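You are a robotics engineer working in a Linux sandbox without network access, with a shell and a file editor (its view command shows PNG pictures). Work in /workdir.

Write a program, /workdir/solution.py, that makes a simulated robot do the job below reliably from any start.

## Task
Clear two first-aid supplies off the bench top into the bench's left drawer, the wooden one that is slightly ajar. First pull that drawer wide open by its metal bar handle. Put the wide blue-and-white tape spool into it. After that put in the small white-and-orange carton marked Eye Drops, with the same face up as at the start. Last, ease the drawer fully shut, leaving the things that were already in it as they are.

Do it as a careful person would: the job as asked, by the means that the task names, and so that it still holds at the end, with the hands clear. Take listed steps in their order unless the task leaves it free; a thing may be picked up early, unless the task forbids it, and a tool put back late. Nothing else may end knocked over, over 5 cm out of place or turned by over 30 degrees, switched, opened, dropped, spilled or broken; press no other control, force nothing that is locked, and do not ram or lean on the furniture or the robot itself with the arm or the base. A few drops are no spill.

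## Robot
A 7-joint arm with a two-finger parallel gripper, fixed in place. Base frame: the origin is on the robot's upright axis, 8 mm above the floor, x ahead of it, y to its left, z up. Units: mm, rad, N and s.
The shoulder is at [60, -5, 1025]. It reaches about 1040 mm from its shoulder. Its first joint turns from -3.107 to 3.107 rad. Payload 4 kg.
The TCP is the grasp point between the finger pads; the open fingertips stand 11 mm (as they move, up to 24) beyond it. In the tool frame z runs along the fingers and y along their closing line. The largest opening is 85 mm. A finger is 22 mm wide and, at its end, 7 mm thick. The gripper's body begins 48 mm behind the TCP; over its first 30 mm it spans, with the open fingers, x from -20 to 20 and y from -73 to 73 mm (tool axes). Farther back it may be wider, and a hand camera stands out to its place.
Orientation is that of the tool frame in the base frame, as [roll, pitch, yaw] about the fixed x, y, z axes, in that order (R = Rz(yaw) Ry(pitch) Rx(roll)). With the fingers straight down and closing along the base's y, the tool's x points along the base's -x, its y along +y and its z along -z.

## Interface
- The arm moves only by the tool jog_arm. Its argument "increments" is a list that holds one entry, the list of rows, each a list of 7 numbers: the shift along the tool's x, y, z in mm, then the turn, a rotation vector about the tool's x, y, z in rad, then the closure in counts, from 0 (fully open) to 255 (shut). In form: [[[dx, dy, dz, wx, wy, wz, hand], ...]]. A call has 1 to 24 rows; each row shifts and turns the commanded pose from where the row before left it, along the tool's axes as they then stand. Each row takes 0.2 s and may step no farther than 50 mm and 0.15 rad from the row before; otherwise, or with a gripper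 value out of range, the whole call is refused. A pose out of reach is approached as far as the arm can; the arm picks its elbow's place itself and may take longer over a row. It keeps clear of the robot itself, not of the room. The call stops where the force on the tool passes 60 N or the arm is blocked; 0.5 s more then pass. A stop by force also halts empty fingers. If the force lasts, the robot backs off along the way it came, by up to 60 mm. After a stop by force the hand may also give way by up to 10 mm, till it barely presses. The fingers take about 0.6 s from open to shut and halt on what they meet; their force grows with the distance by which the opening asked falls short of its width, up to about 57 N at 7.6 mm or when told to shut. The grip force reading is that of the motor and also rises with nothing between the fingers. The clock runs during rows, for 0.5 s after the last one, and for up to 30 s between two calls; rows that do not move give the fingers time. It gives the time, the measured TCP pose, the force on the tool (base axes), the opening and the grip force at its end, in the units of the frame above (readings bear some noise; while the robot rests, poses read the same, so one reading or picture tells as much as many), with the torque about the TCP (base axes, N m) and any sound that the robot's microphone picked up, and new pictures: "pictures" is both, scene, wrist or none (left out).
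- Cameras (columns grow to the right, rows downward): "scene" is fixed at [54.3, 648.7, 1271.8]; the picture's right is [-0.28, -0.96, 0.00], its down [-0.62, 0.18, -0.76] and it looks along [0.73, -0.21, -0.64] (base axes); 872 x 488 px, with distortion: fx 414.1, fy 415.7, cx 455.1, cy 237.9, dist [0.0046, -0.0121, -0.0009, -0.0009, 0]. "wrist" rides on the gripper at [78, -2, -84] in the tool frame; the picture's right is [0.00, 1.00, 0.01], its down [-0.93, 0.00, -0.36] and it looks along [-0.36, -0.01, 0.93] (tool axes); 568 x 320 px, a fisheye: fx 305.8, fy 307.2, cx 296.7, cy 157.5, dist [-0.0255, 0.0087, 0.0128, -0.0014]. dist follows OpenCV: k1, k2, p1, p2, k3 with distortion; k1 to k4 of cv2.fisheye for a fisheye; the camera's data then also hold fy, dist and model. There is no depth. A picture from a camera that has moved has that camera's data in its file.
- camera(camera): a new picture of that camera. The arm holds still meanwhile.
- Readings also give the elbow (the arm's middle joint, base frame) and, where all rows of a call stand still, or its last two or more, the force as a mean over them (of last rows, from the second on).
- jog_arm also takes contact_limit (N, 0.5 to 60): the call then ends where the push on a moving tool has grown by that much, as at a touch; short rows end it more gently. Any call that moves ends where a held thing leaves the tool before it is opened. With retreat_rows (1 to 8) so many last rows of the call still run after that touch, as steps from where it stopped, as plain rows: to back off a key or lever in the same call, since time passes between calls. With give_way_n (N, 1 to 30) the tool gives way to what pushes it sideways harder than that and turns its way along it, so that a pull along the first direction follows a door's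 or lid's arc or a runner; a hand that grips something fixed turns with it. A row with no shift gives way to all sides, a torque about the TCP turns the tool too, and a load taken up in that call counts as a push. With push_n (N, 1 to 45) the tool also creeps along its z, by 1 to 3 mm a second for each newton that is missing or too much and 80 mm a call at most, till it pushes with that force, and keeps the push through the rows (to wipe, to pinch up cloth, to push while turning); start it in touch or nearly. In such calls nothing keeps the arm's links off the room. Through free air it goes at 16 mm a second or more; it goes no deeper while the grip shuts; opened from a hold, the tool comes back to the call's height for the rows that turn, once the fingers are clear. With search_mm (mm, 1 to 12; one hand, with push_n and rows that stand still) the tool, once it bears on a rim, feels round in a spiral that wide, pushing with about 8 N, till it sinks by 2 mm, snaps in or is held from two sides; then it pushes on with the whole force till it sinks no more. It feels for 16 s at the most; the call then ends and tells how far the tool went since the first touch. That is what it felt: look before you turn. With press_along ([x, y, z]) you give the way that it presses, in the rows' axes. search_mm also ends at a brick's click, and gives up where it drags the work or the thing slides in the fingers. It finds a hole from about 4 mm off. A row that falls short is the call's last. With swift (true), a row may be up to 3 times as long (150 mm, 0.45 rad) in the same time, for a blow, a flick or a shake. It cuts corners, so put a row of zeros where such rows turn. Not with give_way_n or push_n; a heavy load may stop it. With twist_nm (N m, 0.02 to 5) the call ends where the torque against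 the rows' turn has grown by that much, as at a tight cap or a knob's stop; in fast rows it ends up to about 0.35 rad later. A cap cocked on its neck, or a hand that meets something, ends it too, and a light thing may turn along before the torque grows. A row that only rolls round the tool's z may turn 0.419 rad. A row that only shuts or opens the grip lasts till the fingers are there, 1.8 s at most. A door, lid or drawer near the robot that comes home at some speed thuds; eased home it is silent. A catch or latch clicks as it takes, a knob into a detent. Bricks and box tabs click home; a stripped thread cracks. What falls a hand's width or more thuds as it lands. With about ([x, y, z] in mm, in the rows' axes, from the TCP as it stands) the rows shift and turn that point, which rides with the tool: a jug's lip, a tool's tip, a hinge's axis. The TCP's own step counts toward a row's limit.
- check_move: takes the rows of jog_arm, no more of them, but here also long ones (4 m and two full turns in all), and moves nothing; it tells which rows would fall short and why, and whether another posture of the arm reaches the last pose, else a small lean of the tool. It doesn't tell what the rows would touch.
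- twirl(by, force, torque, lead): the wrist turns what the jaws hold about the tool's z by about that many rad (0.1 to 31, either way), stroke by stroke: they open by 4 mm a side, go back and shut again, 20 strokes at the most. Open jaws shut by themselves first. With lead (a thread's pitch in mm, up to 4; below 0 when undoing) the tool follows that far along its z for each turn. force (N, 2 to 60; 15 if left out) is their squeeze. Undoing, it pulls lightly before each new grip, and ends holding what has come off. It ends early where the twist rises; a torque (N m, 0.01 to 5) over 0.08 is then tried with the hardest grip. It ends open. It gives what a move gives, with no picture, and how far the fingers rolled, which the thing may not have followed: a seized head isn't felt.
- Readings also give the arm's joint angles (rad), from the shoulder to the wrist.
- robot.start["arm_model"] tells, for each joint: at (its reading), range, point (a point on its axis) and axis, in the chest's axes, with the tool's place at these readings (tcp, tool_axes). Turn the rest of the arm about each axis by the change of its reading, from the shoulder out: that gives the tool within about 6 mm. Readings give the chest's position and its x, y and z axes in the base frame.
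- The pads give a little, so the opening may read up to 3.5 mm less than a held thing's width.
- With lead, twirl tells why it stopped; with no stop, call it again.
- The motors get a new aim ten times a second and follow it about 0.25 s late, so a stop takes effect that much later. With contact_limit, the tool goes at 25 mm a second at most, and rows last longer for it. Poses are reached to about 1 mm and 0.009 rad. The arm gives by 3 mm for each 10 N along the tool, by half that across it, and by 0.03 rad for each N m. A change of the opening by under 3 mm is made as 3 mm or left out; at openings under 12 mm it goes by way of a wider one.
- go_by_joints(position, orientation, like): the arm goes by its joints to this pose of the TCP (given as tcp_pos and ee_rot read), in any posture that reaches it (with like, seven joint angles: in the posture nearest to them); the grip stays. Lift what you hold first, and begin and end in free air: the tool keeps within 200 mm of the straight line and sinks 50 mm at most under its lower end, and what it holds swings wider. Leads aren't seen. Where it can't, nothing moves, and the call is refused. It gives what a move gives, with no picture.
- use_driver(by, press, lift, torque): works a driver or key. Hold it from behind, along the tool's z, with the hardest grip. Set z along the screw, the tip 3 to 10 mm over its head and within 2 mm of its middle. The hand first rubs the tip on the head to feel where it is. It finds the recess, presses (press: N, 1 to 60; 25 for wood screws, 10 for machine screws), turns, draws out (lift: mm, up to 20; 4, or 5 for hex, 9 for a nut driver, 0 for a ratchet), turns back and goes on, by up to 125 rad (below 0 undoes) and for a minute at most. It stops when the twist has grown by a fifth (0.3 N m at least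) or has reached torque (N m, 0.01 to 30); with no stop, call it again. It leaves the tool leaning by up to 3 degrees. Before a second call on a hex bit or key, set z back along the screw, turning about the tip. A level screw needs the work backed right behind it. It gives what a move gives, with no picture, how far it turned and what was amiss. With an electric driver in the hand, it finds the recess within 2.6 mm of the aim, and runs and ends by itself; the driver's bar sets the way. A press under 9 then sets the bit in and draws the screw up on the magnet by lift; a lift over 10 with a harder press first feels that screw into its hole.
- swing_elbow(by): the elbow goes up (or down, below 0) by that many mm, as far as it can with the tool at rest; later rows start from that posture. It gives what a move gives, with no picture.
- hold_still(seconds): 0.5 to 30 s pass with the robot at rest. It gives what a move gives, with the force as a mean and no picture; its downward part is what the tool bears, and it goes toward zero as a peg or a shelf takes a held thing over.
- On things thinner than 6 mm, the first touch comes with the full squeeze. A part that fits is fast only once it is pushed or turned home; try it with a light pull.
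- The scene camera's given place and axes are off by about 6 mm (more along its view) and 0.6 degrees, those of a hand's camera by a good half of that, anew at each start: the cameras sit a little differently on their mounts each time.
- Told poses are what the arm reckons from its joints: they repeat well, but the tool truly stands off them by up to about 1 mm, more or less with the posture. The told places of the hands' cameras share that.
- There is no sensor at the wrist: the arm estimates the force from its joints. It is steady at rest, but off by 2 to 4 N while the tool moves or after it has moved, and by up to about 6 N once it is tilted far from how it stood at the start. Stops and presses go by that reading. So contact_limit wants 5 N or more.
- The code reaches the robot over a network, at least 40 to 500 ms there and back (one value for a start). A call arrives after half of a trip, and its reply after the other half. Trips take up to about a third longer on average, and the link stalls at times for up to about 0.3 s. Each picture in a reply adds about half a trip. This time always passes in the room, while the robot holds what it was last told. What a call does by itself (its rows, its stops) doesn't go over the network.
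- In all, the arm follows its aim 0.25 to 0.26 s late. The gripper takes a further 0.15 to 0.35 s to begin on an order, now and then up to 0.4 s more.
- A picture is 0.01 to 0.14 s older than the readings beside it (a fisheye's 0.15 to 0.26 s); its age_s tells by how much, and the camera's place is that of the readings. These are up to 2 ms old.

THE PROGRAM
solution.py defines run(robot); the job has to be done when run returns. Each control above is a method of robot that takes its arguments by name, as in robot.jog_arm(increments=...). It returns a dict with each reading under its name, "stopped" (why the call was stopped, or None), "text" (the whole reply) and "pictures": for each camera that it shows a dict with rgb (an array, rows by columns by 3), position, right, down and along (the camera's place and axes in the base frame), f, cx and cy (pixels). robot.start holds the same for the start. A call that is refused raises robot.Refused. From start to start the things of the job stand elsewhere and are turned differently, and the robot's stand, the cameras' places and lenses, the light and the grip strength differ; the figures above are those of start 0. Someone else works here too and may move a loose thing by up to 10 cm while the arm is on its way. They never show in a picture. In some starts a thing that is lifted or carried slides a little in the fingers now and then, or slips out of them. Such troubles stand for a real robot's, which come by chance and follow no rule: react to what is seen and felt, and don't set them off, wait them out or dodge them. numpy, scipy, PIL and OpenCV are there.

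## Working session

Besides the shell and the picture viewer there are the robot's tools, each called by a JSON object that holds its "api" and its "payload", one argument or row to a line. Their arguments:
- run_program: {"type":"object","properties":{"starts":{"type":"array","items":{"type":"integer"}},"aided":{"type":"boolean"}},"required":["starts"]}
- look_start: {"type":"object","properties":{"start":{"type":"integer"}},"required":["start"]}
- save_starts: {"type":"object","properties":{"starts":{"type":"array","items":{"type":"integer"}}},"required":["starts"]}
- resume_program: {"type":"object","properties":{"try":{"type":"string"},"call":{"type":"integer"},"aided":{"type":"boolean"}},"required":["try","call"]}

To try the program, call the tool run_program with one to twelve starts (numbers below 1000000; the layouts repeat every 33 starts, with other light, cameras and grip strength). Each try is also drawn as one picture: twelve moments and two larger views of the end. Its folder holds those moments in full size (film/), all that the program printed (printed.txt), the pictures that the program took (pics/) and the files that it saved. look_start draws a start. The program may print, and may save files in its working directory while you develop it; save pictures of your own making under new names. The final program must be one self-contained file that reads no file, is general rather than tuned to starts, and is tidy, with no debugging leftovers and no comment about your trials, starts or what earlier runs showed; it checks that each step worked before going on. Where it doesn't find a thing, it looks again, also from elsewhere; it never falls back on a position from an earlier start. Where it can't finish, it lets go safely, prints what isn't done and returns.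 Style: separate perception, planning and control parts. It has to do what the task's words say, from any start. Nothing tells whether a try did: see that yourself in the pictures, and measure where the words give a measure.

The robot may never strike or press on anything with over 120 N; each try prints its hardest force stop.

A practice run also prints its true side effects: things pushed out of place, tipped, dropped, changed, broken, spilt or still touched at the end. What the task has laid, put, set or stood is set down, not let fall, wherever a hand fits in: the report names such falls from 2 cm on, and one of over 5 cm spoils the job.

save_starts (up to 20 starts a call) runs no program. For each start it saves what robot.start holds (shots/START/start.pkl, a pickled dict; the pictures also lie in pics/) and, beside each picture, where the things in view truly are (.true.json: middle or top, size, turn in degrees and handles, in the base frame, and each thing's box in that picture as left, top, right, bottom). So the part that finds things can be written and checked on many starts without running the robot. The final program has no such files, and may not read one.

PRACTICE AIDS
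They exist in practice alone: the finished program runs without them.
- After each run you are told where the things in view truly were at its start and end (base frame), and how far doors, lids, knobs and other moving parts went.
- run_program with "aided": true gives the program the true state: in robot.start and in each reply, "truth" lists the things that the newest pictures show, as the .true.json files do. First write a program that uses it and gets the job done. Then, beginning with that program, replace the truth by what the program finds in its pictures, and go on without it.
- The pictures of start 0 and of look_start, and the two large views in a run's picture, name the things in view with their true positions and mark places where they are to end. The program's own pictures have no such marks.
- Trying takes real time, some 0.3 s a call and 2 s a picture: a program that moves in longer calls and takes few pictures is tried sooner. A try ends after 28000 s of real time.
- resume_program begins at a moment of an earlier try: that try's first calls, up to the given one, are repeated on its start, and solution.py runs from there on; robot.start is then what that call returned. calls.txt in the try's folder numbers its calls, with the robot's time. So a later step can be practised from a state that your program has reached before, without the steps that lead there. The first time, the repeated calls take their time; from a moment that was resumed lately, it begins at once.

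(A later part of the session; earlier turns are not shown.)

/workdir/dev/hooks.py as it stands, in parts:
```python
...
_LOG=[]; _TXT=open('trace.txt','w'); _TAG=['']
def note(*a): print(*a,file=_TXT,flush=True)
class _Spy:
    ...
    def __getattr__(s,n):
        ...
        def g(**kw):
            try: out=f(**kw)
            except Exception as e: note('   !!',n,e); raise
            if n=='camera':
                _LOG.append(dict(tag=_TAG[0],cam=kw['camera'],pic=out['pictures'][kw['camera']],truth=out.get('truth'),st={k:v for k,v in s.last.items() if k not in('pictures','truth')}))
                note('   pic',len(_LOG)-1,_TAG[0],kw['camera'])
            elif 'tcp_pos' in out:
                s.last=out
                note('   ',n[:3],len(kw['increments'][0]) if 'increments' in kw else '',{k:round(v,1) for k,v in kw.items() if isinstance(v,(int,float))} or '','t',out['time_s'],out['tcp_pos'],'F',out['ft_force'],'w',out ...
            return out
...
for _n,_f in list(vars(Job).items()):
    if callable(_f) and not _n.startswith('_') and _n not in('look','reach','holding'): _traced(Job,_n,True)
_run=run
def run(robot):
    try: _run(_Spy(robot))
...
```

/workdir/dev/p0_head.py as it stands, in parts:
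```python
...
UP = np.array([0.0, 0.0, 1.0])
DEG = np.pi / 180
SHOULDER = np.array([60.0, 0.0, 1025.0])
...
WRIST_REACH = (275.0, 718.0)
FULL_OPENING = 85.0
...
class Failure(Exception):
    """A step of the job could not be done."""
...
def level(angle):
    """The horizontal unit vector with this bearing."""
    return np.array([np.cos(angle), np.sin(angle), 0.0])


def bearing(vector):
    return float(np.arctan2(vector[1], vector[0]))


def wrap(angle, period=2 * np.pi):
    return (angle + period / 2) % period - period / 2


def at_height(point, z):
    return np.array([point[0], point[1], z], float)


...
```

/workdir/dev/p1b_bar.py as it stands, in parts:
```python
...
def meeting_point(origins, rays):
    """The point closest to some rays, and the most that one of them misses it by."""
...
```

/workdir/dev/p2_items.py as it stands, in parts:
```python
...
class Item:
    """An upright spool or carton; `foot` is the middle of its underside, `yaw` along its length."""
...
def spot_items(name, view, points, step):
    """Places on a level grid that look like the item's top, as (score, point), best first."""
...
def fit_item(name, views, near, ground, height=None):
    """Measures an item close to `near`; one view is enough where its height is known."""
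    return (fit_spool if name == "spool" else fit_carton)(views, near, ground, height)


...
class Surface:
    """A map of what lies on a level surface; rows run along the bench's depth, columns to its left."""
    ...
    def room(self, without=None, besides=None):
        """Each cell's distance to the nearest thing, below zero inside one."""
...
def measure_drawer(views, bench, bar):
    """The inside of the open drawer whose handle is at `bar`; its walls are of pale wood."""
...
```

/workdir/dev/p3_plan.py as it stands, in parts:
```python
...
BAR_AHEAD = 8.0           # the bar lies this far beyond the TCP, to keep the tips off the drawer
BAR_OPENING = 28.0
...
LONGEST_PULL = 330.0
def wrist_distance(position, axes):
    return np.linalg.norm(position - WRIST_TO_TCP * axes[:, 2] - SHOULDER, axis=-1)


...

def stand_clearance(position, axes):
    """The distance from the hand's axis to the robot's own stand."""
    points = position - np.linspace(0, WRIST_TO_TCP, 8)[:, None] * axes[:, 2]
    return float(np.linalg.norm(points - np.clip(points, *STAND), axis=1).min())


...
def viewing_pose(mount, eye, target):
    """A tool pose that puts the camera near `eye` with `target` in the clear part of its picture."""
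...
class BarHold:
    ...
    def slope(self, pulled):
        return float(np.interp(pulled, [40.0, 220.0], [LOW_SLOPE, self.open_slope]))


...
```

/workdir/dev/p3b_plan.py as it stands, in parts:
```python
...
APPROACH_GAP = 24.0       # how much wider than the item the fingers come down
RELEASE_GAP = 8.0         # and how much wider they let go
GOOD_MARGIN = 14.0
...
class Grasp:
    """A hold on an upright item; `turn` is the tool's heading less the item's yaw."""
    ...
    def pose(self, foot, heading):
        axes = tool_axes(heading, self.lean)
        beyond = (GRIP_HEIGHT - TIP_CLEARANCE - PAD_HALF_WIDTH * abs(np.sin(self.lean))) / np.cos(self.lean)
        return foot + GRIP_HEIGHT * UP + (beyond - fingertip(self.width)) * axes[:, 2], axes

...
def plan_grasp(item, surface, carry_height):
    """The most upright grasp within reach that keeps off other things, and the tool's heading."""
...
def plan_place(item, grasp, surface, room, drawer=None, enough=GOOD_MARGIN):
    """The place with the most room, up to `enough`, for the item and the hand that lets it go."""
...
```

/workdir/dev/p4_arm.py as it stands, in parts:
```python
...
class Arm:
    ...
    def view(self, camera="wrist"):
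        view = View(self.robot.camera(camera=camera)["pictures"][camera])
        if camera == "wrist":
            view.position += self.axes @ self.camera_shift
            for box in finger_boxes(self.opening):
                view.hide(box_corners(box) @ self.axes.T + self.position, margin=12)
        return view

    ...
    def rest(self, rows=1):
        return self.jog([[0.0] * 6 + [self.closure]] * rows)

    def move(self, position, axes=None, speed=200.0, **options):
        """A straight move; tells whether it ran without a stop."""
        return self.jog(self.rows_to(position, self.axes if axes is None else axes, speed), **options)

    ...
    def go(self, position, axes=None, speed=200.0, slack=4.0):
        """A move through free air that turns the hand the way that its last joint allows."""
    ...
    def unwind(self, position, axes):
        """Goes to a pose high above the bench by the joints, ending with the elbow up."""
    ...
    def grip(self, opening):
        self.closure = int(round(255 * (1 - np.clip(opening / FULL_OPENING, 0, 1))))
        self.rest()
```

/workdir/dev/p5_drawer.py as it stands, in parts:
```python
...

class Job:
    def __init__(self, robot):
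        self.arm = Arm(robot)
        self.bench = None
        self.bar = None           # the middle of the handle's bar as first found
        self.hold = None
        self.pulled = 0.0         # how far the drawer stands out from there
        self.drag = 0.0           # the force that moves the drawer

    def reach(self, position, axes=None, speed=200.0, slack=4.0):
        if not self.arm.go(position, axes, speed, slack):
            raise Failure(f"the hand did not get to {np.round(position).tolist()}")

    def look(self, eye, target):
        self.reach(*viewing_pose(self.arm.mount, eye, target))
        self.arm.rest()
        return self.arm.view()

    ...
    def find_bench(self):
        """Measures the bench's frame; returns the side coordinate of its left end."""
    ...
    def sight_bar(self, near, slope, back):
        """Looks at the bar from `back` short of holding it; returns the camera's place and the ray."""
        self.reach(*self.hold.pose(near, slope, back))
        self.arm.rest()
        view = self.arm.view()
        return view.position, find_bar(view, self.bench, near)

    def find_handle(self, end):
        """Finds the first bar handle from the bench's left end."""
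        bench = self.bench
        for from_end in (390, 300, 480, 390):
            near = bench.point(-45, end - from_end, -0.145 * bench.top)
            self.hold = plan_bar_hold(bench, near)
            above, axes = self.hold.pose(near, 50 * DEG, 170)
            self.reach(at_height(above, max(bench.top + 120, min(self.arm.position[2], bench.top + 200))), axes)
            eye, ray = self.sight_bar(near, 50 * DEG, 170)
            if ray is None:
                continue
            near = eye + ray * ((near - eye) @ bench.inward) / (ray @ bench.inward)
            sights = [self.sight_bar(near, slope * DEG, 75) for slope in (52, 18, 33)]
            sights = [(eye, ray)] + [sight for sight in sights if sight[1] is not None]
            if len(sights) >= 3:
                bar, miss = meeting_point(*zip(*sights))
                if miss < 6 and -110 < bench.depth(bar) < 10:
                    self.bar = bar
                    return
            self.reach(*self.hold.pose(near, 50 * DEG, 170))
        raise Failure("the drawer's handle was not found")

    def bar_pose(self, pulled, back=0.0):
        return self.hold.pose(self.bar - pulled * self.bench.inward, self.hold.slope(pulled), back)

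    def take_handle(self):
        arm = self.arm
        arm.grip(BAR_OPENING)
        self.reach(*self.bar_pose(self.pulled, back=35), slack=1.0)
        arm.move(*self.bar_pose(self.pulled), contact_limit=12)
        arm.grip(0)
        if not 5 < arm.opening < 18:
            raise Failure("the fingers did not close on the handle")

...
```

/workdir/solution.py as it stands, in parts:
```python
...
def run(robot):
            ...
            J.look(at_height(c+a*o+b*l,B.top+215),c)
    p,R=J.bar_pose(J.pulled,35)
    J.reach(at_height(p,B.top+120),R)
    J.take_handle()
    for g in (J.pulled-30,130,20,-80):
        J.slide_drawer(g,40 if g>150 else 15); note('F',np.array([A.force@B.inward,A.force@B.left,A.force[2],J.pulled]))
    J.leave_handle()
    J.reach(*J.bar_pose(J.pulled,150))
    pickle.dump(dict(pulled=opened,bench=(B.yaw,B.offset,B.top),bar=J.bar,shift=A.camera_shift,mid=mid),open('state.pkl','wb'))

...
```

View /workdir/pics/a.png

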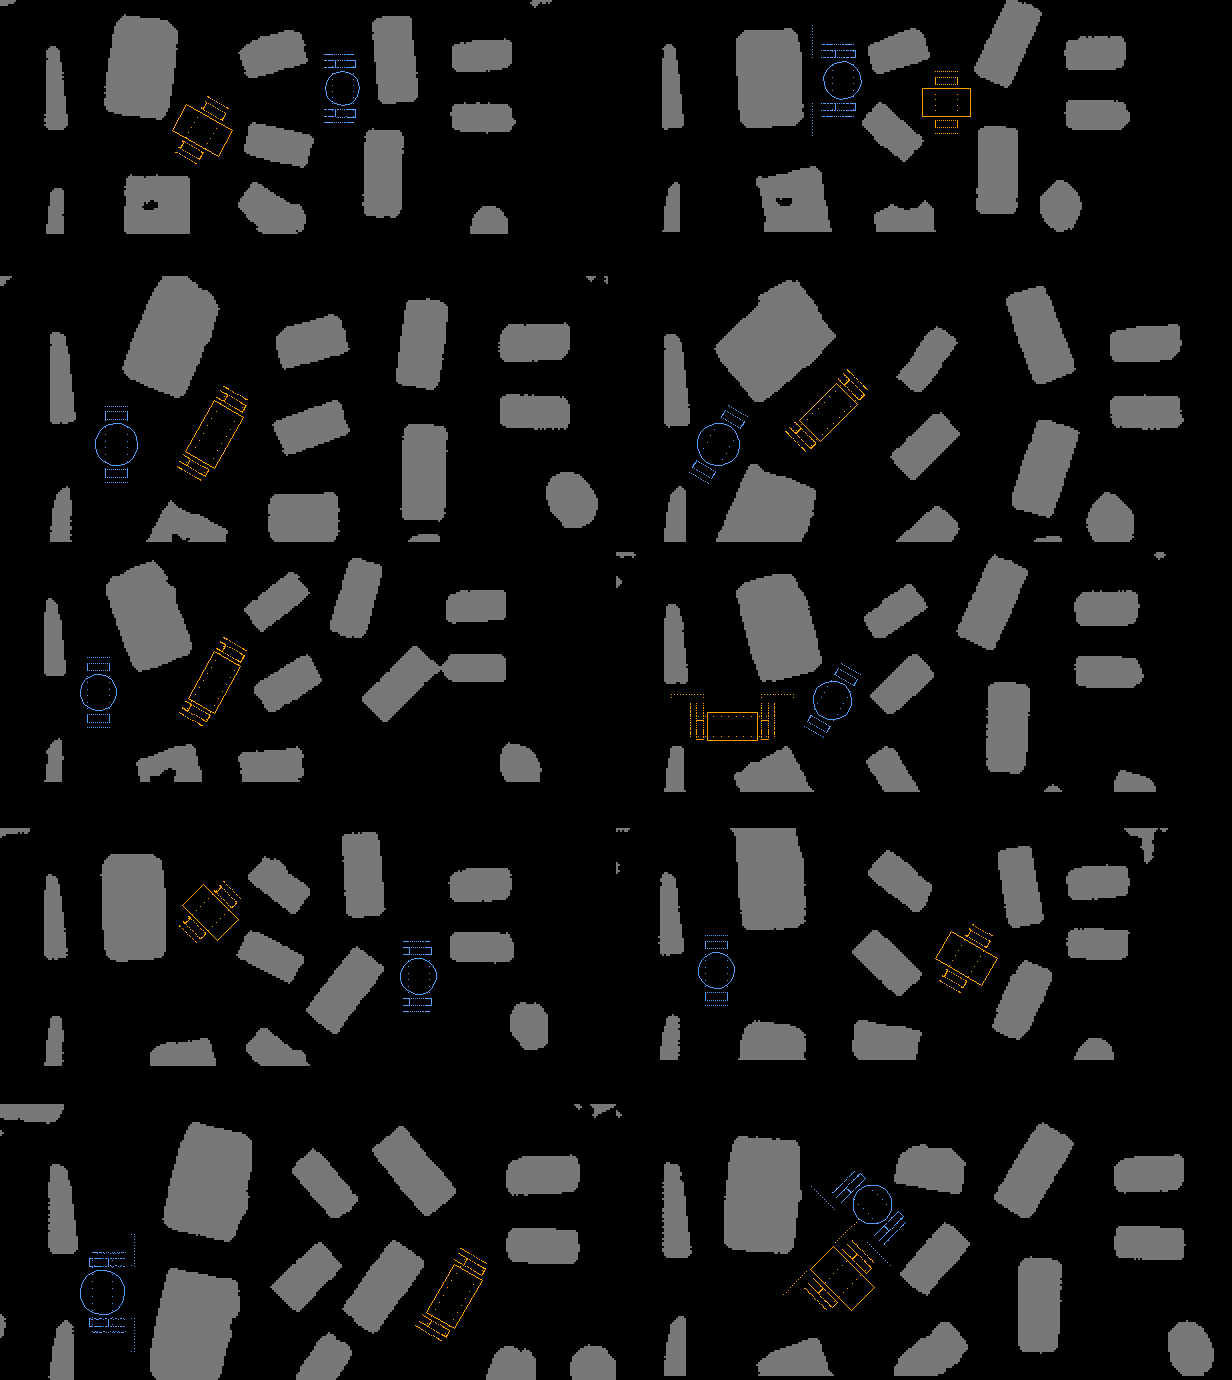

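```bash
cd /workdir/dev && ls p*.py && grep -n "F \[" -h /workdir/runs/011_start16/trace.txt | head -0; sed -n '/>> take_handle/,/<< leave_handle/p' /workdir/runs/011_start16/trace.txt | cut -c1-260
```

```text
p0_head.py
p1_bench.py
p1a_calib.py
p1b_bar.py
p2_items.py
p3_plan.py
p3b_plan.py
p4_arm.py
p5_drawer.py
>> take_handle
    jog 1  t 43.5 [674.4, 72.5, 707.8] F [0.1, -0.5, 1.1] w 27.7 0.0 q [ 1.1  1.5  1.   1.7  0.3  0.1 -0.3]  
>> bar_pose
<< bar_pose (array([697.5, 57.9, 694.3]), array([[ 0.6, 0.4, 0.7], [ 0.8, -0.3, -0.5], [ 0. , 0.8, -0.5]]))
    jog 1  t 44.5 [697.7, 58.9, 694.6] F [0.0, -0.2, 2.3] w 27.7 0.0 q [ 1.   1.5  1.   1.6  0.3  0.1 -0.3]  
    jog 1  t 45.4 [697.3, 57.5, 694.6] F [0.3, 1.1, 0.6] w 27.7 0.1 q [ 1.   1.5  1.   1.6  0.3  0.1 -0.3]  
    jog 1  t 46.4 [697.3, 59.1, 694.1] F [-0.5, 1.1, 0.1] w 27.7 0.1 q [ 1.   1.5  1.   1.6  0.3  0.1 -0.3]  
>> bar_pose
<< bar_pose (array([720.5, 39.6, 675.3]), array([[ 0.6, 0.4, 0.7], [ 0.8, -0.3, -0.5], [ 0. , 0.8, -0.5]]))
    jog 1 {'contact_limit': 12} t 48.5 [720.7, 39.1, 675.0] F [-1.6, 0.4, 3.8] w 27.7 0.0 q [ 1.   1.6  1.   1.6  0.3  0.1 -0.3]  
    jog 1  t 50.1 [721.0, 38.4, 675.7] F [-1.6, -1.3, 2.2] w 10.6 67.1 q [ 1.   1.6  1.   1.6  0.3  0.1 -0.3]  
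<< take_handle None
>> slide_drawer
>> bar_pose
<< bar_pose (array([697. , 58.3, 675.3]), array([[ 0.6, 0.4, 0.7], [ 0.8, -0.3, -0.5], [ 0. , 0.8, -0.5]]))
    jog 7 {'contact_limit': 40} t 52.2 [697.7, 57.0, 675.4] F [1.7, -4.3, 3.8] w 10.6 66.1 q [ 1.   1.5  1.   1.6  0.3  0.1 -0.3]  
<< slide_drawer True
F [ 4.  -2.3  3.8 28.7]
>> slide_drawer
>> bar_pose
<< bar_pose (array([619.7, 120.2, 676.5]), array([[ 0.6, 0.5, 0.6], [ 0.8, -0.4, -0.4], [ 0. , 0.7, -0.7]]))
    jog 21 {'contact_limit': 15} t 57.2 [618.6, 120.0, 676.9] F [1.4, -4.3, 4.2] w 10.6 66.9 q [ 1.1  1.3  0.8  1.7  0.3  0.2 -0.3]  
<< slide_drawer True
F [  3.8  -2.5   4.2 130.6]
>> slide_drawer
>> bar_pose
<< bar_pose (array([542.5, 181.9, 677.5]), array([[ 0.6, 0.6, 0.4], [ 0.8, -0.5, -0.4], [ 0. , 0.6, -0.8]]))
    jog 20 {'contact_limit': 15} t 61.9 [541.8, 181.2, 678.5] F [2.7, -5.3, 1.6] w 10.6 66.8 q [ 1.1  1.1  0.6  1.8  0.3  0.2 -0.2]  
<< slide_drawer True
F [  5.4  -2.5   1.6 230.1]
>> slide_drawer
>> bar_pose
<< bar_pose (array([456.5, 250.6, 677.5]), array([[ 0.6, 0.6, 0.4], [ 0.8, -0.5, -0.4], [ 0. , 0.6, -0.8]]))
    jog 22 {'contact_limit': 15} t 66.1 [488.5, 223.6, 678.7] F [1.0, -4.8, 1.7] w 10.6 66.5 q [ 1.2  1.1  0.6  1.9  0.2  0.3 -0.3] stopped in row 17: the force on the tool changed by as much as was asked; the commanded pose now lies on the r 
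<< slide_drawer False
F [  3.8  -3.1   1.7 298.3]
>> leave_handle
    jog 1  t 67.7 [489.2, 225.5, 678.8] F [-1.8, 1.4, 1.5] w 27.7 0.1 q [ 1.2  1.1  0.6  1.9  0.2  0.2 -0.3]  
    jog 3  t 69.1 [473.9, 237.1, 708.5] F [-0.7, -0.1, -1.0] w 27.7 0.1 q [ 1.3  1.1  0.6  1.9  0.2  0.3 -0.3]  
<< leave_handle None
>> take_handle
    jog 1  t 136.3 [473.2, 237.4, 900.3] F [-0.7, -0.9, 0.3] w 28.1 0.0 q [ 1.1  0.6  0.4  1.8  0.6  0.8 -0.4]  
>> bar_pose
<< bar_pose (array([473.4, 237.1, 706.1]), array([[ 0.6, 0.6, 0.4], [ 0.8, -0.5, -0.4], [ 0. , 0.6, -0.8]]))
    jog 5  t 138.0 [473.8, 236.3, 706.7] F [-2.2, -0.5, 2.4] w 28.1 0.1 q [ 1.2  1.   0.5  1.9  0.6  0.4 -0.6]  
    jog 1  t 139.0 [473.4, 236.5, 707.2] F [-0.2, -0.3, 1.7] w 28.1 0.0 q [ 1.2  1.   0.5  1.9  0.6  0.4 -0.6]  
    jog 1  t 139.9 [473.8, 238.2, 706.2] F [-1.8, -1.6, 1.1] w 28.1 0.1 q [ 1.2  1.   0.5  1.9  0.6  0.4 -0.6]  
>> bar_pose
<< bar_pose (array([489.1, 224.5, 677.5]), array([[ 0.6, 0.6, 0.4], [ 0.8, -0.5, -0.4], [ 0. , 0.6, -0.8]]))
    jog 1 {'contact_limit': 12} t 142.2 [489.0, 224.2, 676.9] F [-2.7, -0.3, 0.7] w 28.1 0.2 q [ 1.2  1.1  0.5  1.9  0.6  0.3 -0.6]  
    jog 1  t 143.7 [489.5, 223.3, 677.5] F [0.5, -0.3, 3.9] w 10.6 66.3 q [ 1.2  1.1  0.5  1.8  0.6  0.3 -0.6]  
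<< take_handle None
>> slide_drawer
>> bar_pose
<< bar_pose (array([512.6, 205.8, 677.5]), array([[ 0.6, 0.6, 0.4], [ 0.8, -0.5, -0.4], [ 0. , 0.6, -0.8]]))
    jog 6 {'contact_limit': 40} t 145.7 [509.8, 207.2, 677.3] F [-5.3, 3.1, 4.7] w 10.6 66.4 q [ 1.1  1.1  0.5  1.8  0.6  0.3 -0.6]  
<< slide_drawer True
F [ -6.1  -0.9   4.7 271.3]
>> slide_drawer
>> bar_pose
<< bar_pose (array([619.7, 120.2, 676.5]), array([[ 0.6, 0.5, 0.6], [ 0.8, -0.4, -0.4], [ 0. , 0.7, -0.7]]))
    jog 24 {'contact_limit': 15} t 151.2 [601.0, 134.5, 676.4] F [-6.8, 0.8, 2.2] w 10.6 66.6 q [ 1.1  1.3  0.7  1.8  0.7  0.2 -0.6]  
    jog 5 {'contact_limit': 15} t 153.0 [619.9, 119.3, 676.3] F [-5.4, 1.5, 2.8] w 10.6 66.8 q [ 1.   1.3  0.7  1.8  0.7  0.1 -0.6]  
<< slide_drawer True
F [ -5.2  -2.2   2.8 129.3]
>> slide_drawer
>> bar_pose
<< bar_pose (array([704.8, 52.1, 675.3]), array([[ 0.6, 0.4, 0.7], [ 0.8, -0.3, -0.5], [ 0. , 0.8, -0.5]]))
    jog 22 {'contact_limit': 15} t 158.1 [704.6, 51.9, 675.0] F [-4.8, 0.9, 1.2] w 10.6 66.5 q [ 1.   1.5  0.9  1.6  0.7  0.1 -0.7]  
<< slide_drawer True
F [-4.3 -2.3  1.2 20.1]
>> slide_drawer
>> bar_pose
<< bar_pose (array([783. , -10.3, 675.3]), array([[ 0.6, 0.4, 0.7], [ 0.8, -0.3, -0.5], [ 0. , 0.8, -0.5]]))
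    jog 21 {'contact_limit': 15} t 162.2 [754.5, 12.4, 674.8] F [-3.1, 2.6, 1.6] w 9.9 67.2 q [ 0.9  1.5  0.9  1.5  0.7  0.1 -0.6] stopped in row 16: the force on the tool changed by as much as was asked; the commanded pose now lies on the r ['heard: thud']
<< slide_drawer False
F [ -4.    0.1   1.6 -43.6]
>> leave_handle
    jog 1  t 163.5 [754.6, 12.4, 674.9] F [-2.9, 1.7, 0.5] w 27.7 0.0 q [ 0.9  1.5  0.9  1.5  0.7  0.1 -0.6]  
    jog 3  t 165.0 [731.4, 30.7, 693.7] F [0.0, 0.4, 1.4] w 27.7 0.0 q [ 0.9  1.5  0.9  1.6  0.7  0.1 -0.6]  
<< leave_handle None
```

```bash
cd /workdir/dev && python3 - <<'E'
s=open('p5_drawer.py').read()
s=s.replace('''class Job:
    def __init__(self, robot):''','''WIDE_OPEN = 230.0         # the least pull that counts as wide open
CREEP = 7.0               # mm a second, toward a stop or a surface
CARRY_HEIGHT = 50.0       # of an item's foot over the bench top
TRAVEL_HEIGHT = 100.0     # of the empty hand over the bench top
HOLDING_FORCE = 8.0


class Job:
    """The steps of the job, each with its checks."""

    def __init__(self, robot):''')
s=s.replace('''        self.drag = 0.0           # the force that moves the drawer
''','''        self.drawer = None
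        self.inside = None        # the newest map of the drawer's floor
''')
s=s.replace('''    def look(self, eye, target):
        self.reach(*viewing_pose(self.arm.mount, eye, target))
''','''    def rise(self):
        """Lifts the empty hand clear of everything, drawing it in where the arm is stretched."""
        arm, height = self.arm, self.bench.top + TRAVEL_HEIGHT
        if arm.position[2] < height - 10:
            arm.move(at_height(arm.position, max(arm.position[2], height - 40)), speed=120)
            self.reach(within_reach(at_height(arm.position, height), arm.axes), slack=10.0)

    def travel(self, position, axes):
        """Takes the empty hand to a pose by way of the free air over the bench top."""
        self.rise()
        height = self.bench.top + TRAVEL_HEIGHT
        if position[2] < height:
            self.reach(within_reach(at_height(position, height), axes), axes, slack=10.0)
        self.reach(position, axes)

    def look(self, eye, target, direct=True):
        (self.reach if direct else self.travel)(*viewing_pose(self.arm.mount, eye, target))
''')
s=s.replace('''        self.reach(*self.hold.pose(near, slope, back))
        self.arm.rest()''','''        position, axes = self.hold.pose(near, slope, back)
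        place, tilt = self.arm.mount
        aside = np.tan(tilt) * (BAR_AHEAD + back - place[2]) - place[0]
        self.reach(position + aside * axes[:, 0], axes)
        self.arm.rest()''')
s=s.replace("slope * DEG, 75) for slope in (52, 18, 33)]","slope * DEG, 100) for slope in (46, 16, 31)]")
a=s.index('    def take_handle')
s=s[:a]+'''    def sight_drawer(self):
        """Corrects how far the drawer stands out by a look at its handle."""
        inward = self.bench.inward
        self.reach(*self.bar_pose(self.pulled, back=100))
        self.arm.grip(FULL_OPENING)
        eye, ray = self.sight_bar(self.bar - self.pulled * inward, min(self.hold.slope(self.pulled), 46 * DEG), 100)
        if ray is not None:
            point, miss = meeting_point([eye, self.bar], [ray, inward])
            if miss < 10:
                self.pulled = float((self.bar - point) @ inward)

    def take_handle(self):
        arm = self.arm
        arm.grip(BAR_OPENING)
        self.reach(*self.bar_pose(self.pulled, back=35), slack=2.0)
        if not arm.move(*self.bar_pose(self.pulled), speed=25, contact_limit=12):
            raise Failure("the fingers met something short of the handle")
        arm.grip(0)
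        if not 5 < arm.opening < 18:
            raise Failure("the fingers did not close on the handle")

    def leave_handle(self):
        arm = self.arm
        arm.grip(BAR_OPENING)
        arm.move(arm.position - 35 * arm.axes[:, 2], speed=60)

    def slide_drawer(self, goal, speed, limit):
        """Slides the held drawer; tells whether it got there before the force rose by `limit`."""
        arm = self.arm
        free = arm.move(*self.bar_pose(goal), speed=speed, contact_limit=limit)
        self.pulled = float((self.bar - arm.position - BAR_AHEAD * arm.axes[:, 2]) @ self.bench.inward)
        if arm.opening < 4:
            raise Failure("the handle slipped out of the fingers")
        return free

    def slide_to_stop(self, creep_from, beyond):
        """Slides the held drawer toward `beyond`, creeping over the last stretch, till it stands at a stop."""
        way = np.sign(beyond - creep_from)
        stage, limit, drag = 25.0, 48.0, 20.0
        while way * (creep_from - self.pulled) > 20:
            if not self.slide_drawer(self.pulled + way * min(stage, abs(creep_from - self.pulled)), 25, limit):
                raise Failure("the drawer sticks")
            stage, limit, drag = 100.0, 20.0, abs(self.arm.force @ self.bench.inward)
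        for _ in range(4):
            before, push = self.pulled, max(way * self.arm.force @ self.bench.inward, 0.0)
            if self.slide_drawer(beyond, CREEP, float(np.clip(drag + 12 - push, 10, 55))):
                break
            if abs(self.pulled - before) < 3:
                return
        raise Failure("the drawer did not come to a stop")

    def work_drawer(self, creep_from, beyond, done):
        """Takes the handle, slides the drawer to a stop and lets go, till `done` tells that this worked."""
        for _ in range(3):
            try:
                self.take_handle()
                self.slide_to_stop(creep_from, beyond)
                trouble = None if done() else Failure("the drawer stopped short")
            except Failure as failure:
                trouble = failure
            self.leave_handle()
            if trouble is None:
                return
            self.sight_drawer()
        raise trouble

    def open_drawer(self):
        self.find_handle(self.find_bench())
        self.work_drawer(WIDE_OPEN + 20, LONGEST_PULL + 30, lambda: self.pulled > WIDE_OPEN)
        self.rise()
        self.arm.grip(FULL_OPENING)
        middle = self.bench.point(-self.pulled / 2, self.bench.side(self.bar))
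        position, axes = viewing_pose(self.arm.mount, middle + 340 * UP, middle)
        self.arm.go(position)
        self.arm.unwind(position, axes)

    def shut_drawer(self):
        flush = self.bench.depth(self.bar) + 10       # a shut drawer's bar lies about under the top's rim
        self.travel(*self.bar_pose(self.pulled, back=35 + 0))
        self.work_drawer(flush + 15, flush - 30, lambda: self.pulled < min(flush + 12, -5))
        self.reach(*self.bar_pose(self.pulled, back=150), slack=10.0)

'''
s=s.replace('''        self.travel(*self.bar_pose(self.pulled, back=35 + 0))''','''        self.arm.grip(BAR_OPENING)
        self.travel(*self.bar_pose(self.pulled, back=35))''')
open('p5_drawer.py','w').write(s)

s=open('p3_plan.py').read()
s=s.replace('''def stand_clearance(''','''def within_reach(position, axes):
    """This position, drawn level toward the robot as far as the arm's length asks for."""
    inward = -level(bearing(position - SHOULDER))
    nearer = position + np.arange(0.0, 200.0, 5.0)[:, None] * inward
    return nearer[np.argmax(wrist_distance(nearer, axes) < WRIST_REACH[1])]


def stand_clearance(''')
open('p3_plan.py','w').write(s)
E
cat > p6_items.py <<'E'
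    # -- the spool and the carton

    def map_drawer(self):
        """Looks along the open drawer and maps its floor."""
        bench = self.bench
        bar = self.bar - self.pulled * bench.inward
        views = []
        for side in bench.side(bar) + np.linspace(-230, 230, 5):
            spot = bench.point(-self.pulled / 2, side)
            views.append(self.look(spot + 160 * UP, spot - 160 * UP, direct=bool(views)))
        drawer = self.drawer = self.drawer or measure_drawer(views, bench, bar)
        self.inside = Surface(views, bench, drawer.floor, (drawer.front, drawer.back), (drawer.right, drawer.left))

    def close_ups(self, spot):
        """Three views of a spot from different sides."""
        outward = level(bearing(spot - SHOULDER))
        eyes = [spot + ahead * outward + aside * np.cross(UP, outward) for ahead, aside in ((-20, 90), (-20, -90), (-110, 0))]
        return [self.look(at_height(eye, self.bench.top + 215), spot) for eye in eyes]

    def find_item(self, name):
        """Finds an item on the bench top, looking from ever more places; returns it and a map of the top."""
        bench, middle = self.bench, self.bench.side(self.bar)
        depths, sides = (-10, 600), (middle - 700, middle + 380)
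        grid = bench.point(*np.mgrid[depths[0]:depths[1]:2.0, sides[0]:sides[1]:2.0], 27)
        for depth, asides in ((200, (60, -260)), (320, (200, -100, -450)), (100, (-400, -100, 200))):
            survey = [self.look(bench.point(depth - 80, middle + aside, 380), bench.point(depth, middle + aside), direct=False)
                      for aside in asides]
            spots = sorted((spot for view in survey for spot in spot_items(name, view, grid, 2.0)), key=lambda spot: -spot[0])
            for _, near in spots[:2]:
                views = self.close_ups(near)
                item = fit_item(name, views, near, bench.top)
                if item:
                    return item, Surface(survey + views, bench, bench.top, depths, sides)
        raise Failure(f"the {name} was not found on the bench top")

    def holding(self):
        return self.arm.squeeze > HOLDING_FORCE / 2 and self.arm.opening > 15

    def pick_up(self, item, grasp, heading):
        """Grips an item gently, after a last look at it, and lifts it."""
        arm = self.arm
        above = grasp.pose(at_height(item.foot, self.bench.top + CARRY_HEIGHT), heading)
        self.travel(*above)
        arm.rest()
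        seen = fit_item(item.name, [arm.view()], item.foot, item.foot[2], item.height)
        if not seen or np.linalg.norm(seen.foot - item.foot) > 6 or abs(wrap(seen.yaw - item.yaw, np.pi)) > 6 * DEG:
            raise Failure(f"the {item.name} is no longer where it was seen")
        arm.grip(grasp.width + APPROACH_GAP)
        if not arm.move(*grasp.pose(item.foot, heading), speed=25, contact_limit=8):
            raise Failure(f"the fingers met something on their way round the {item.name}")
        for short in (2.0, 5.2, 8.4):
            arm.grip(grasp.width - short)
            if arm.squeeze > HOLDING_FORCE:
                break
        else:
            raise Failure(f"the fingers did not close on the {item.name}")
        self.carry(*above, speed=80)

    def carry(self, position, axes, speed=150.0):
        arrived = self.arm.go(position, axes, speed)
        if not self.holding():
            raise Failure("the item slipped out of the fingers")
        if not arrived:
            raise Failure("the hand was held up on its way")

    def set_down(self, grasp, place):
        """Lowers the held item till it is felt to stand, and lets go of it."""
        arm = self.arm
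        self.carry(*grasp.pose(at_height(place.foot, self.bench.top + CARRY_HEIGHT), place.heading))
        self.carry(*grasp.pose(place.foot + CARRY_HEIGHT * UP, place.heading))
        position, axes = grasp.pose(place.foot, place.heading)
        if arm.move(position + 16 * UP, axes, speed=25, contact_limit=8):
            arm.move(position - 10 * UP, axes, speed=CREEP, contact_limit=6)
        arm.grip(grasp.width + RELEASE_GAP)
        arm.move(arm.position + 45 * UP, speed=60)
        self.rise()
        arm.grip(FULL_OPENING)

    def move_item(self, name):
        """Takes an item off the bench top to the drawer, or nearer if it lies far; returns it as set down."""
        bench, drawer, inside = self.bench, self.drawer, self.inside
        item, top = self.find_item(name)
        grasp, heading = plan_grasp(item, top, bench.top + CARRY_HEIGHT)
        place = plan_drawer_place(item, grasp, inside, drawer)
        direct = place.margin > 0.75 * GOOD_MARGIN or grasp.lean == 0
        if not direct:
            place = plan_place(item, grasp, top, top.room(without=item), enough=45)
        self.pick_up(item, grasp, heading)
        if direct:
            side = np.clip(bench.side(item.foot + place.foot) / 2, drawer.right + 80, drawer.left - 80)
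            self.carry(*grasp.pose(bench.point(0, side, CARRY_HEIGHT), place.heading))
        self.set_down(grasp, place)
        return replace(item, foot=place.foot, yaw=place.heading - grasp.turn)

    def stow(self, name):
        """Puts an item into the open drawer and sees that it lies there."""
        if self.inside is None:
            self.map_drawer()
        for _ in range(6):
            try:
                item = self.move_item(name)
            except Failure as failure:
                print(f"Trying again: {failure}.")
                self.rise()
                self.arm.grip(FULL_OPENING)
                continue
            if item.foot[2] < self.bench.top - 50:
                _TAG[0] = 'check_' + name
                fit_item(name, self.close_ups(item.foot), item.foot, item.foot[2])
                self.map_drawer()
                return
        raise Failure(f"the {name} could not be put into the drawer")


def run(robot):
    job = Job(robot)
    try:
        job.open_drawer()
        job.stow("spool")
        job.stow("carton")
        opened = job.pulled
        job.shut_drawer()
    finally:
        B = job.bench
        pickle.dump(dict(pulled=locals().get('opened', job.pulled), bench=(B.yaw, B.offset, B.top), bar=job.bar, shift=job.arm.camera_shift), open('state.pkl', 'wb'))
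E
cat >> p3b_plan.py <<'E'
def plan_drawer_place(item, grasp, surface, drawer):
    """A place in the drawer; the spool leaves the best one for the carton, which is larger."""
    kept = None
    if item.name == "spool":
        carton = Item("carton", item.foot, 0.0, 1.5 * item.width, 0.85 * item.width, item.height)
        place = plan_place(carton, Grasp(0.0, 0.0, carton.width), surface, surface.room(), drawer)
        kept = replace(carton, foot=place.foot, yaw=place.heading)
    return plan_place(item, grasp, surface, surface.room(besides=kept), drawer)


E
python3 - <<'E'
s=open('/workdir/dev/hooks.py').read()
s=s.replace("not in('look','reach','holding')","not in('look','reach','holding','bar_pose','rise','travel','close_ups')")
s=s.replace("_run=run\n","""_carry=Job.carry
def _c(self,*a,**k):
    try: _carry(self,*a,**k)
    finally:
        old=_TAG[0]; _TAG[0]='held'; self.arm.view(); _TAG[0]=old
        for t in _LOG[-1]['truth'] or []:
            if t['name'] in('tape spool','eye drop carton'):
                d=self.arm.axes.T@(t['centre']-self.arm.position)
                if np.linalg.norm(d)<60: note('HELD',t['name'],d,'tilt',t['tilt'],t['size'])
Job.carry=_c
_run=run
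""")
s=s.replace("(out['stopped'] or '')[:110]","(out['stopped'] or '').replace('the force on the tool changed by as much as was asked','TOUCH').split(';')[0][:150]")
open('/workdir/dev/hooks.py','w').write(s)
E
cat > build.sh <<'E'
#!/bin/sh
cd /workdir/dev
cat p0_head.py p1a_calib.py p1_bench.py p1b_bar.py p2*.py p3_plan.py p3b_plan.py p4_arm.py p5_drawer.py p6_items.py "$@" > ../solution.py
python3 -m py_compile ../solution.py && wc -l ../solution.py
E
chmod +x build.sh; ./build.sh hooks.py
```

```text
1344 ../solution.py
```

{"api": "run_program", "payload": {
  "starts": [0,21,22,29],
  "aided": true
}}

```text
start 0: the program ran to its end; ended at 323 s after 213 calls; force stops 0; side effects: none; picture: runs/012_start0/film.png
truly, at the start (base frame, mm): left bench drawer middle [784.0, 359.0, 591.0], slid to 37.5 (shut 0.0, open 309.0); tape spool middle [717.0, 484.0, 734.0], turned -112.0 degrees; eye drop carton middle [781.0, 95.0, 736.0], turned -146.0 degrees
truly, at the end (base frame, mm): left bench drawer middle [822.0, 358.0, 591.0], slid to 0.0 (shut 0.0, open 309.0)
truly, parts that move: left bench drawer slides from 0 (shut) to 309 (open) mm: 37.5 at the start, 0 to 309.5 on the way, 0 at the end; right bench drawer slides from 0 (shut) to 309 (open) mm: 0 at the start, 0 to 0 on the way, 0 at the end

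start 21: the program ran to its end; ended at 276 s after 216 calls; force stops 0; side effects: none; picture: runs/012_start21/film.png
truly, at the start (base frame, mm): left bench drawer middle [533.0, -632.0, 687.0], slid to 42.5 (shut 0.0, open 351.0); tape spool middle [628.0, -549.0, 851.0], turned 178.0 degrees; eye drop carton middle [231.0, -674.0, 852.0], turned -146.0 degrees
truly, at the end (base frame, mm): left bench drawer middle [538.0, -674.0, 687.0], slid to 0.0 (shut 0.0, open 351.0)
truly, parts that move: left bench drawer slides from 0 (shut) to 351 (open) mm: 42.5 at the start, -0 to 350.6 on the way, 0 at the end; right bench drawer slides from 0 (shut) to 351 (open) mm: 0 at the start, 0 to 0 on the way, 0 at the end

start 22: the program ran to its end; ended at 356 s after 255 calls; force stops 0; side effects: none; picture: runs/012_start22/film.png
truly, at the start (base frame, mm): left bench drawer middle [852.0, 116.0, 584.0], slid to 41.4 (shut 0.0, open 342.0); tape spool middle [1025.0, 44.0, 725.0], turned -129.0 degrees; eye drop carton middle [618.0, -44.0, 725.0], turned -124.0 degrees
truly, at the end (base frame, mm): left bench drawer middle [882.0, 87.0, 584.0], slid to -0.0 (shut 0.0, open 342.0)
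truly, parts that move: left bench drawer slides from 0 (shut) to 342 (open) mm: 41.4 at the start, -0 to 341.7 on the way, -0 at the end; right bench drawer slides from 0 (shut) to 342 (open) mm: 0 at the start, 0 to 0 on the way, 0 at the end; thermometer button slides from 0 (shut) to 1 (open) mm: -0 at the start, -0 to -0 on the way, -0 at the end

start 29: the program ran to its end; ended at 304 s after 214 calls; force stops 0; side effects: none; picture: runs/012_start29/film.png
truly, at the start (base frame, mm): left bench drawer middle [857.0, 210.0, 635.0], slid to 42.4 (shut 0.0, open 350.0); tape spool middle [750.0, 192.0, 786.0], turned 133.0 degrees; eye drop carton middle [844.0, 61.0, 788.0], turned -59.0 degrees
truly, at the end (base frame, mm): left bench drawer middle [900.0, 209.0, 635.0], slid to 0.0 (shut 0.0, open 350.0)
truly, parts that move: left bench drawer slides from 0 (shut) to 350 (open) mm: 42.4 at the start, 0 to 350.1 on the way, 0 at the end
```

```bash
cd /workdir/runs; for d in 012*; do echo == $d; cat $d/printed.txt; grep -h "HELD\|fit_spool\|fit_carton\|plan_grasp\|plan_place\|heard\|FAIL\|TOUCH" $d/trace.txt | sed 's/q \[[^]]*\]//; s/\([0-9]\.[0-9][0-9]\)[0-9]*/\1/g' | cut -c1-190; done
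```

```text
== 012_start0
    jog 24 {'contact_limit': 12.0} t 71.7 [310.7, 368.6, 624.8] F [0.8, -1.7, 1.1] w 9.6 56.7  stopped in row 22: TOUCH 
    jog 24 {'contact_limit': 23.8} t 74.7 [310.6, 368.6, 624.8] F [0.3, -2.0, 0.5] w 9.6 57.1  stopped in row 11: TOUCH 
<< fit_spool Item(name='spool', foot=array([716.2, 484.6, 721.7]), yaw=0.0, length=(34.0), width=(34.0), height=(24.79))
<< plan_grasp (Grasp(turn=0.0, lean=(0.34), width=(34.0)), (0.63))
<< plan_place Place(foot=array([473.8, 419.2, 562.6]), heading=(0.77), margin=14.14)
<< plan_place Place(foot=array([500.2, 296.8, 562.6]), heading=(1.03), margin=22.36)
<< fit_spool Item(name='spool', foot=array([715.9, 484.7, 721.7]), yaw=0.0, length=(34.4), width=(34.4), height=(24.79))
HELD tape spool [-1.7  1.  19.3] tilt 0 [34.0, 34.0, 25.0]
HELD tape spool [-2.1  0.4 18.3] tilt 1 [34.0, 34.0, 25.0]
HELD tape spool [-1.7  0.2 18.8] tilt 0 [34.0, 34.0, 25.0]
HELD tape spool [-1.4  0.1 18. ] tilt 0 [34.0, 34.0, 25.0]
    jog 20 {'contact_limit': 6} t 155.2 [498.5, 292.6, 591.7] F [0.0, -1.5, -0.4] w 34.1 16.3  stopped in row 17: TOUCH 
<< fit_spool Item(name='spool', foot=array([500. , 296.2, 562.6]), yaw=0.0, length=(34.6), width=(34.6), height=(23.60))
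<< fit_carton Item(name='carton', foot=array([780.6, 95.3, 721.7]), yaw=(0.60), length=(53.25), width=(30.25), height=(29.0))
<< plan_grasp (Grasp(turn=0.0, lean=(0.06), width=(30.25)), (0.60))
<< plan_place Place(foot=array([475.9, 423.2, 562.6]), heading=(1.55), margin=15.62)
<< fit_carton Item(name='carton', foot=array([780.8, 95.6, 721.7]), yaw=(0.60), length=(53.25), width=(29.95), height=(29.0))
HELD eye drop carton [-0.6  0.9 16.5] tilt 1 [53.0, 31.0, 28.0]
HELD eye drop carton [-1.5  0.3 20.3] tilt 1 [53.0, 31.0, 28.0]
HELD eye drop carton [-0.5 -0.8 22.3] tilt 1 [53.0, 31.0, 28.0]
HELD eye drop carton [-2.1 -0.2 21.7] tilt 1 [53.0, 31.0, 28.0]
    jog 19 {'contact_limit': 6} t 244.1 [475.9, 422.6, 598.1] F [-0.8, -1.8, 0.5] w 29.4 28.5  stopped in row 12: TOUCH 
<< fit_carton Item(name='carton', foot=array([475.4, 422.7, 562.6]), yaw=(1.56), length=(54.3), width=(31.0), height=(26.0))
    jog 24 {'contact_limit': 12.0} t 315.5 [621.2, 364.8, 619.3] F [-3.0, -1.2, -0.5] w 9.3 57.1  stopped in row 20: TOUCH ['heard: thud']
    jog 18 {'contact_limit': 24.8} t 318.3 [621.5, 364.8, 619.1] F [-2.5, -1.7, -1.3] w 9.3 56.5  stopped in row 10: TOUCH 
== 012_start21
    jog 24 {'contact_limit': 12.0} t 63.7 [472.8, -99.4, 724.8] F [2.2, -2.5, -0.9] w 10.9 39.8  stopped in row 21: TOUCH 
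    jog 24 {'contact_limit': 17.3} t 66.0 [472.7, -99.3, 724.7] F [2.7, -2.6, -0.8] w 10.9 39.4  stopped in row 9: TOUCH 
<< fit_spool Item(name='spool', foot=array([ 628.6, -547.6, 834.1]), yaw=0.0, length=(42.0), width=(42.0), height=(32.0))
<< plan_grasp (Grasp(turn=0.0, lean=(0.34), width=(42.0)), (-0.76))
<< plan_place Place(foot=array([ 577.1, -282.9, 655.3]), heading=(-0.40), margin=28.28)
<< plan_place Place(foot=array([ 405.5, -347.5, 655.3]), heading=(-0.66), margin=32.80)
<< fit_spool Item(name='spool', foot=array([ 628.4, -547.9, 834.1]), yaw=0.0, length=(42.0), width=(42.0), height=(32.0))
HELD tape spool [-0.7 -0.2 14.6] tilt 0 [41.0, 41.0, 31.0]
HELD tape spool [-0.2 -0.1 15.1] tilt 0 [41.0, 41.0, 31.0]
HELD tape spool [-0.4  0.3 15.1] tilt 0 [41.0, 41.0, 31.0]
HELD tape spool [-0.5  0.4 15.3] tilt 0 [41.0, 41.0, 31.0]
    jog 20 {'contact_limit': 6} t 137.8 [402.2, -345.1, 684.1] F [0.1, -1.4, 0.1] w 40.3 20.3  stopped in row 16: TOUCH 
<< fit_spool Item(name='spool', foot=array([ 406.7, -347.2, 655.3]), yaw=0.0, length=(43.4), width=(43.4), height=(26.80))
<< fit_carton Item(name='carton', foot=array([ 231.9, -673.5, 834.1]), yaw=(0.59), length=(58.8), width=(33.7), height=(34.0))
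<< plan_grasp (Grasp(turn=3.14, lean=(0.13), width=(33.7)), (3.73))
<< plan_place Place(foot=array([ 317.3, -368. , 655.3]), heading=(-0.40), margin=26.18)
<< fit_carton Item(name='carton', foot=array([ 230.9, -674.9, 834.1]), yaw=(0.58), length=(58.5), width=(33.25), height=(34.0))
HELD eye drop carton [ 1.1 -0.1 13.8] tilt 0 [59.0, 34.0, 32.0]
HELD eye drop carton [ 1.6  0.4 13.3] tilt 0 [59.0, 34.0, 32.0]
HELD eye drop carton [ 0.6  0.5 13.6] tilt 0 [59.0, 34.0, 32.0]
HELD eye drop carton [ 0.9 -0.  13.3] tilt 0 [59.0, 34.0, 32.0]
    jog 18 {'contact_limit': 6} t 209.4 [316.2, -366.8, 683.7] F [-1.4, -4.1, 0.3] w 33.3 24.2  stopped in row 16: TOUCH 
<< fit_carton Item(name='carton', foot=array([ 318.8, -366.6, 655.3]), yaw=(2.73), length=(60.0), width=(34.59), height=(29.0))
    jog 18 {'contact_limit': 12.0} t 271.1 [513.2, -448.0, 719.0] F [-1.6, -3.3, -0.6] w 10.9 39.2  stopped in row 6: TOUCH 
    jog 20 {'contact_limit': 12.1} t 272.7 [513.2, -448.1, 719.0] F [-0.6, -2.9, 0.0] w 10.9 39.8  stopped in row 5: TOUCH 
== 012_start22
    jog 24 {'contact_limit': 12.0} t 72.2 [477.0, 477.7, 617.2] F [2.1, -2.1, 1.7] w 9.9 40.2  stopped in row 21: TOUCH 
    jog 24 {'contact_limit': 10.6} t 74.5 [477.0, 477.7, 617.1] F [2.3, 0.6, 3.1] w 9.9 40.9  stopped in row 8: TOUCH 
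<< fit_spool Item(name='spool', foot=array([1024.4, 43.1, 711.2]), yaw=0.0, length=(39.6), width=(39.6), height=(27.0))
<< plan_grasp (Grasp(turn=0.0, lean=(0.97), width=(39.6)), (0.04))
<< plan_place Place(foot=array([525.3, 177.7, 556.6]), heading=(0.53), margin=21.12)
<< plan_place Place(foot=array([666. , 258.2, 556.6]), heading=(0.27), margin=-14.14)
<< plan_place Place(foot=array([ 678.4, -311.5, 711.2]), heading=(0.79), margin=80.99)
<< fit_spool Item(name='spool', foot=array([1024.4, 43.6, 711.2]), yaw=0.0, length=(40.0), width=(40.0), height=(27.0))
HELD tape spool [-3.2 -0.3 19.2] tilt 1 [39.0, 39.0, 27.0]
HELD tape spool [-6.7  1.1 17.3] tilt 4 [39.0, 39.0, 27.0]
HELD tape spool [-6.5  0.4 17.8] tilt 4 [39.0, 39.0, 27.0]
    jog 19 {'contact_limit': 6} t 148.5 [669.1, -321.5, 741.6] F [-0.1, 1.8, -0.5] w 38.0 21.2  stopped in row 14: TOUCH 
<< fit_spool Item(name='spool', foot=array([ 676.6, -314. , 711.2]), yaw=0.0, length=(40.0), width=(40.0), height=(26.60))
<< plan_grasp (Grasp(turn=0.0, lean=(0.0), width=(40.0)), (-0.47))
<< plan_place Place(foot=array([525.3, 177.7, 556.6]), heading=(0.53), margin=21.12)
<< plan_place Place(foot=array([593.9, 253.3, 556.6]), heading=(0.53), margin=25.12)
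<< fit_spool Item(name='spool', foot=array([ 676.7, -313.7, 711.2]), yaw=0.0, length=(40.0), width=(40.0), height=(26.60))
HELD tape spool [-0.2  0.  15.1] tilt 0 [39.0, 39.0, 27.0]
HELD tape spool [ 0.5  0.3 14.4] tilt 0 [39.0, 39.0, 27.0]
HELD tape spool [-0.2 -0.8 14.5] tilt 0 [39.0, 39.0, 27.0]
HELD tape spool [-0.8  0.6 15.1] tilt 0 [39.0, 39.0, 27.0]
    jog 19 {'contact_limit': 6} t 201.6 [593.9, 253.5, 584.7] F [1.1, -1.3, -1.1] w 39.1 22.1  stopped in row 15: TOUCH 
<< fit_spool Item(name='spool', foot=array([593.1, 252.3, 556.6]), yaw=0.0, length=(41.4), width=(41.4), height=(25.0))
<< fit_carton Item(name='carton', foot=array([617.5, -44. , 711.2]), yaw=(0.97), length=(55.5), width=(32.5), height=(28.0))
<< plan_grasp (Grasp(turn=0.0, lean=(0.0), width=(32.5)), (0.97))
<< plan_place Place(foot=array([522.5, 177.7, 556.6]), heading=(0.53), margin=21.54)
<< fit_carton Item(name='carton', foot=array([618.3, -43.5, 711.2]), yaw=(0.97), length=(55.8), width=(31.45), height=(28.0))
HELD eye drop carton [ 0.3  0.5 15. ] tilt 0 [56.0, 32.0, 28.0]
HELD eye drop carton [ 0.8 -0.3 14.8] tilt 0 [56.0, 32.0, 28.0]
HELD eye drop carton [ 0.2  0.6 14.3] tilt 0 [56.0, 32.0, 28.0]
HELD eye drop carton [-0.4  0.2 14.6] tilt 0 [56.0, 32.0, 28.0]
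    jog 19 {'contact_limit': 6} t 278.2 [522.6, 177.6, 585.0] F [0.8, 1.1, 2.2] w 31.2 22.4  stopped in row 15: TOUCH 
<< fit_carton Item(name='carton', foot=array([522.5, 176.7, 556.6]), yaw=(0.52), length=(56.25), width=(32.05), height=(28.0))
    jog 17 {'contact_limit': 12.0} t 348.8 [722.9, 242.9, 613.7] F [-2.1, 3.1, 2.8] w 9.5 41.0  stopped in row 9: TOUCH 
    jog 22 {'contact_limit': 13.4} t 351.4 [722.9, 242.8, 613.7] F [-3.2, 1.7, 2.8] w 9.5 41.0  stopped in row 9: TOUCH 
== 012_start29
    jog 24 {'contact_limit': 12.0} t 72.8 [323.5, 237.9, 670.0] F [1.6, -0.4, -0.6] w 10.5 85.5  stopped in row 22: TOUCH 
    jog 24 {'contact_limit': 27.0} t 75.7 [323.3, 237.9, 669.9] F [0.6, -0.2, 0.1] w 10.5 86.1  stopped in row 11: TOUCH 
<< fit_spool Item(name='spool', foot=array([750.1, 192.3, 771.4]), yaw=0.0, length=(42.2), width=(42.2), height=(27.59))
<< plan_grasp (Grasp(turn=0.0, lean=(0.06), width=(42.2)), (0.27))
<< plan_place Place(foot=array([551.4, 368.8, 603.7]), heading=(0.74), margin=20.0)
<< plan_place Place(foot=array([563. , 28. , 603.7]), heading=(1.52), margin=27.20)
<< fit_spool Item(name='spool', foot=array([750.1, 192.9, 771.4]), yaw=0.0, length=(42.4), width=(42.4), height=(27.59))
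HELD tape spool [-0.5  0.3 14.7] tilt 0 [42.0, 42.0, 27.0]
HELD tape spool [-0.3  0.2 14.5] tilt 0 [42.0, 42.0, 27.0]
HELD tape spool [-0.1 -0.8 14.1] tilt 0 [42.0, 42.0, 27.0]
HELD tape spool [-0.2 -0.1 13.9] tilt 0 [42.0, 42.0, 27.0]
    jog 20 {'contact_limit': 6} t 150.8 [564.3, 27.5, 632.1] F [-1.4, 0.2, 1.3] w 41.6 9.3  stopped in row 17: TOUCH 
<< fit_spool Item(name='spool', foot=array([563.2, 27.5, 603.7]), yaw=0.0, length=(42.6), width=(42.6), height=(28.39))
<< fit_carton Item(name='carton', foot=array([843.8, 60.7, 771.4]), yaw=(2.10), length=(54.0), width=(31.3), height=(32.0))
<< plan_grasp (Grasp(turn=4.71, lean=(0.34), width=(54.0)), (6.82))
<< plan_place Place(foot=array([574.8, 117.6, 603.7]), heading=(-0.04), margin=21.70)
<< fit_carton Item(name='carton', foot=array([844.3, 61.3, 771.4]), yaw=(2.10), length=(54.0), width=(31.0), height=(32.0))
HELD eye drop carton [ 1.3  0.4 12.7] tilt 0 [55.0, 31.0, 31.0]
HELD eye drop carton [ 1.5  0.1 12.9] tilt 0 [55.0, 31.0, 31.0]
HELD eye drop carton [ 1.1 -0.4 12.5] tilt 0 [55.0, 31.0, 31.0]
HELD eye drop carton [ 0.7  0.1 12.8] tilt 0 [55.0, 31.0, 31.0]
    jog 19 {'contact_limit': 6} t 227.7 [570.4, 117.5, 632.1] F [-1.6, -1.5, 0.2] w 54.4 11.7  stopped in row 15: TOUCH 
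<< fit_carton Item(name='carton', foot=array([575.3, 116.7, 603.7]), yaw=(1.53), length=(55.8), width=(31.3), height=(32.0))
    jog 22 {'contact_limit': 12.0} t 297.1 [673.7, 225.6, 664.8] F [-0.5, -4.8, 0.3] w 10.5 86.2  stopped in row 8: TOUCH ['heard: thud']
    jog 20 {'contact_limit': 24.4} t 299.5 [673.8, 225.6, 664.7] F [0.2, -4.8, -0.4] w 10.5 85.7  stopped in row 9: TOUCH 
```

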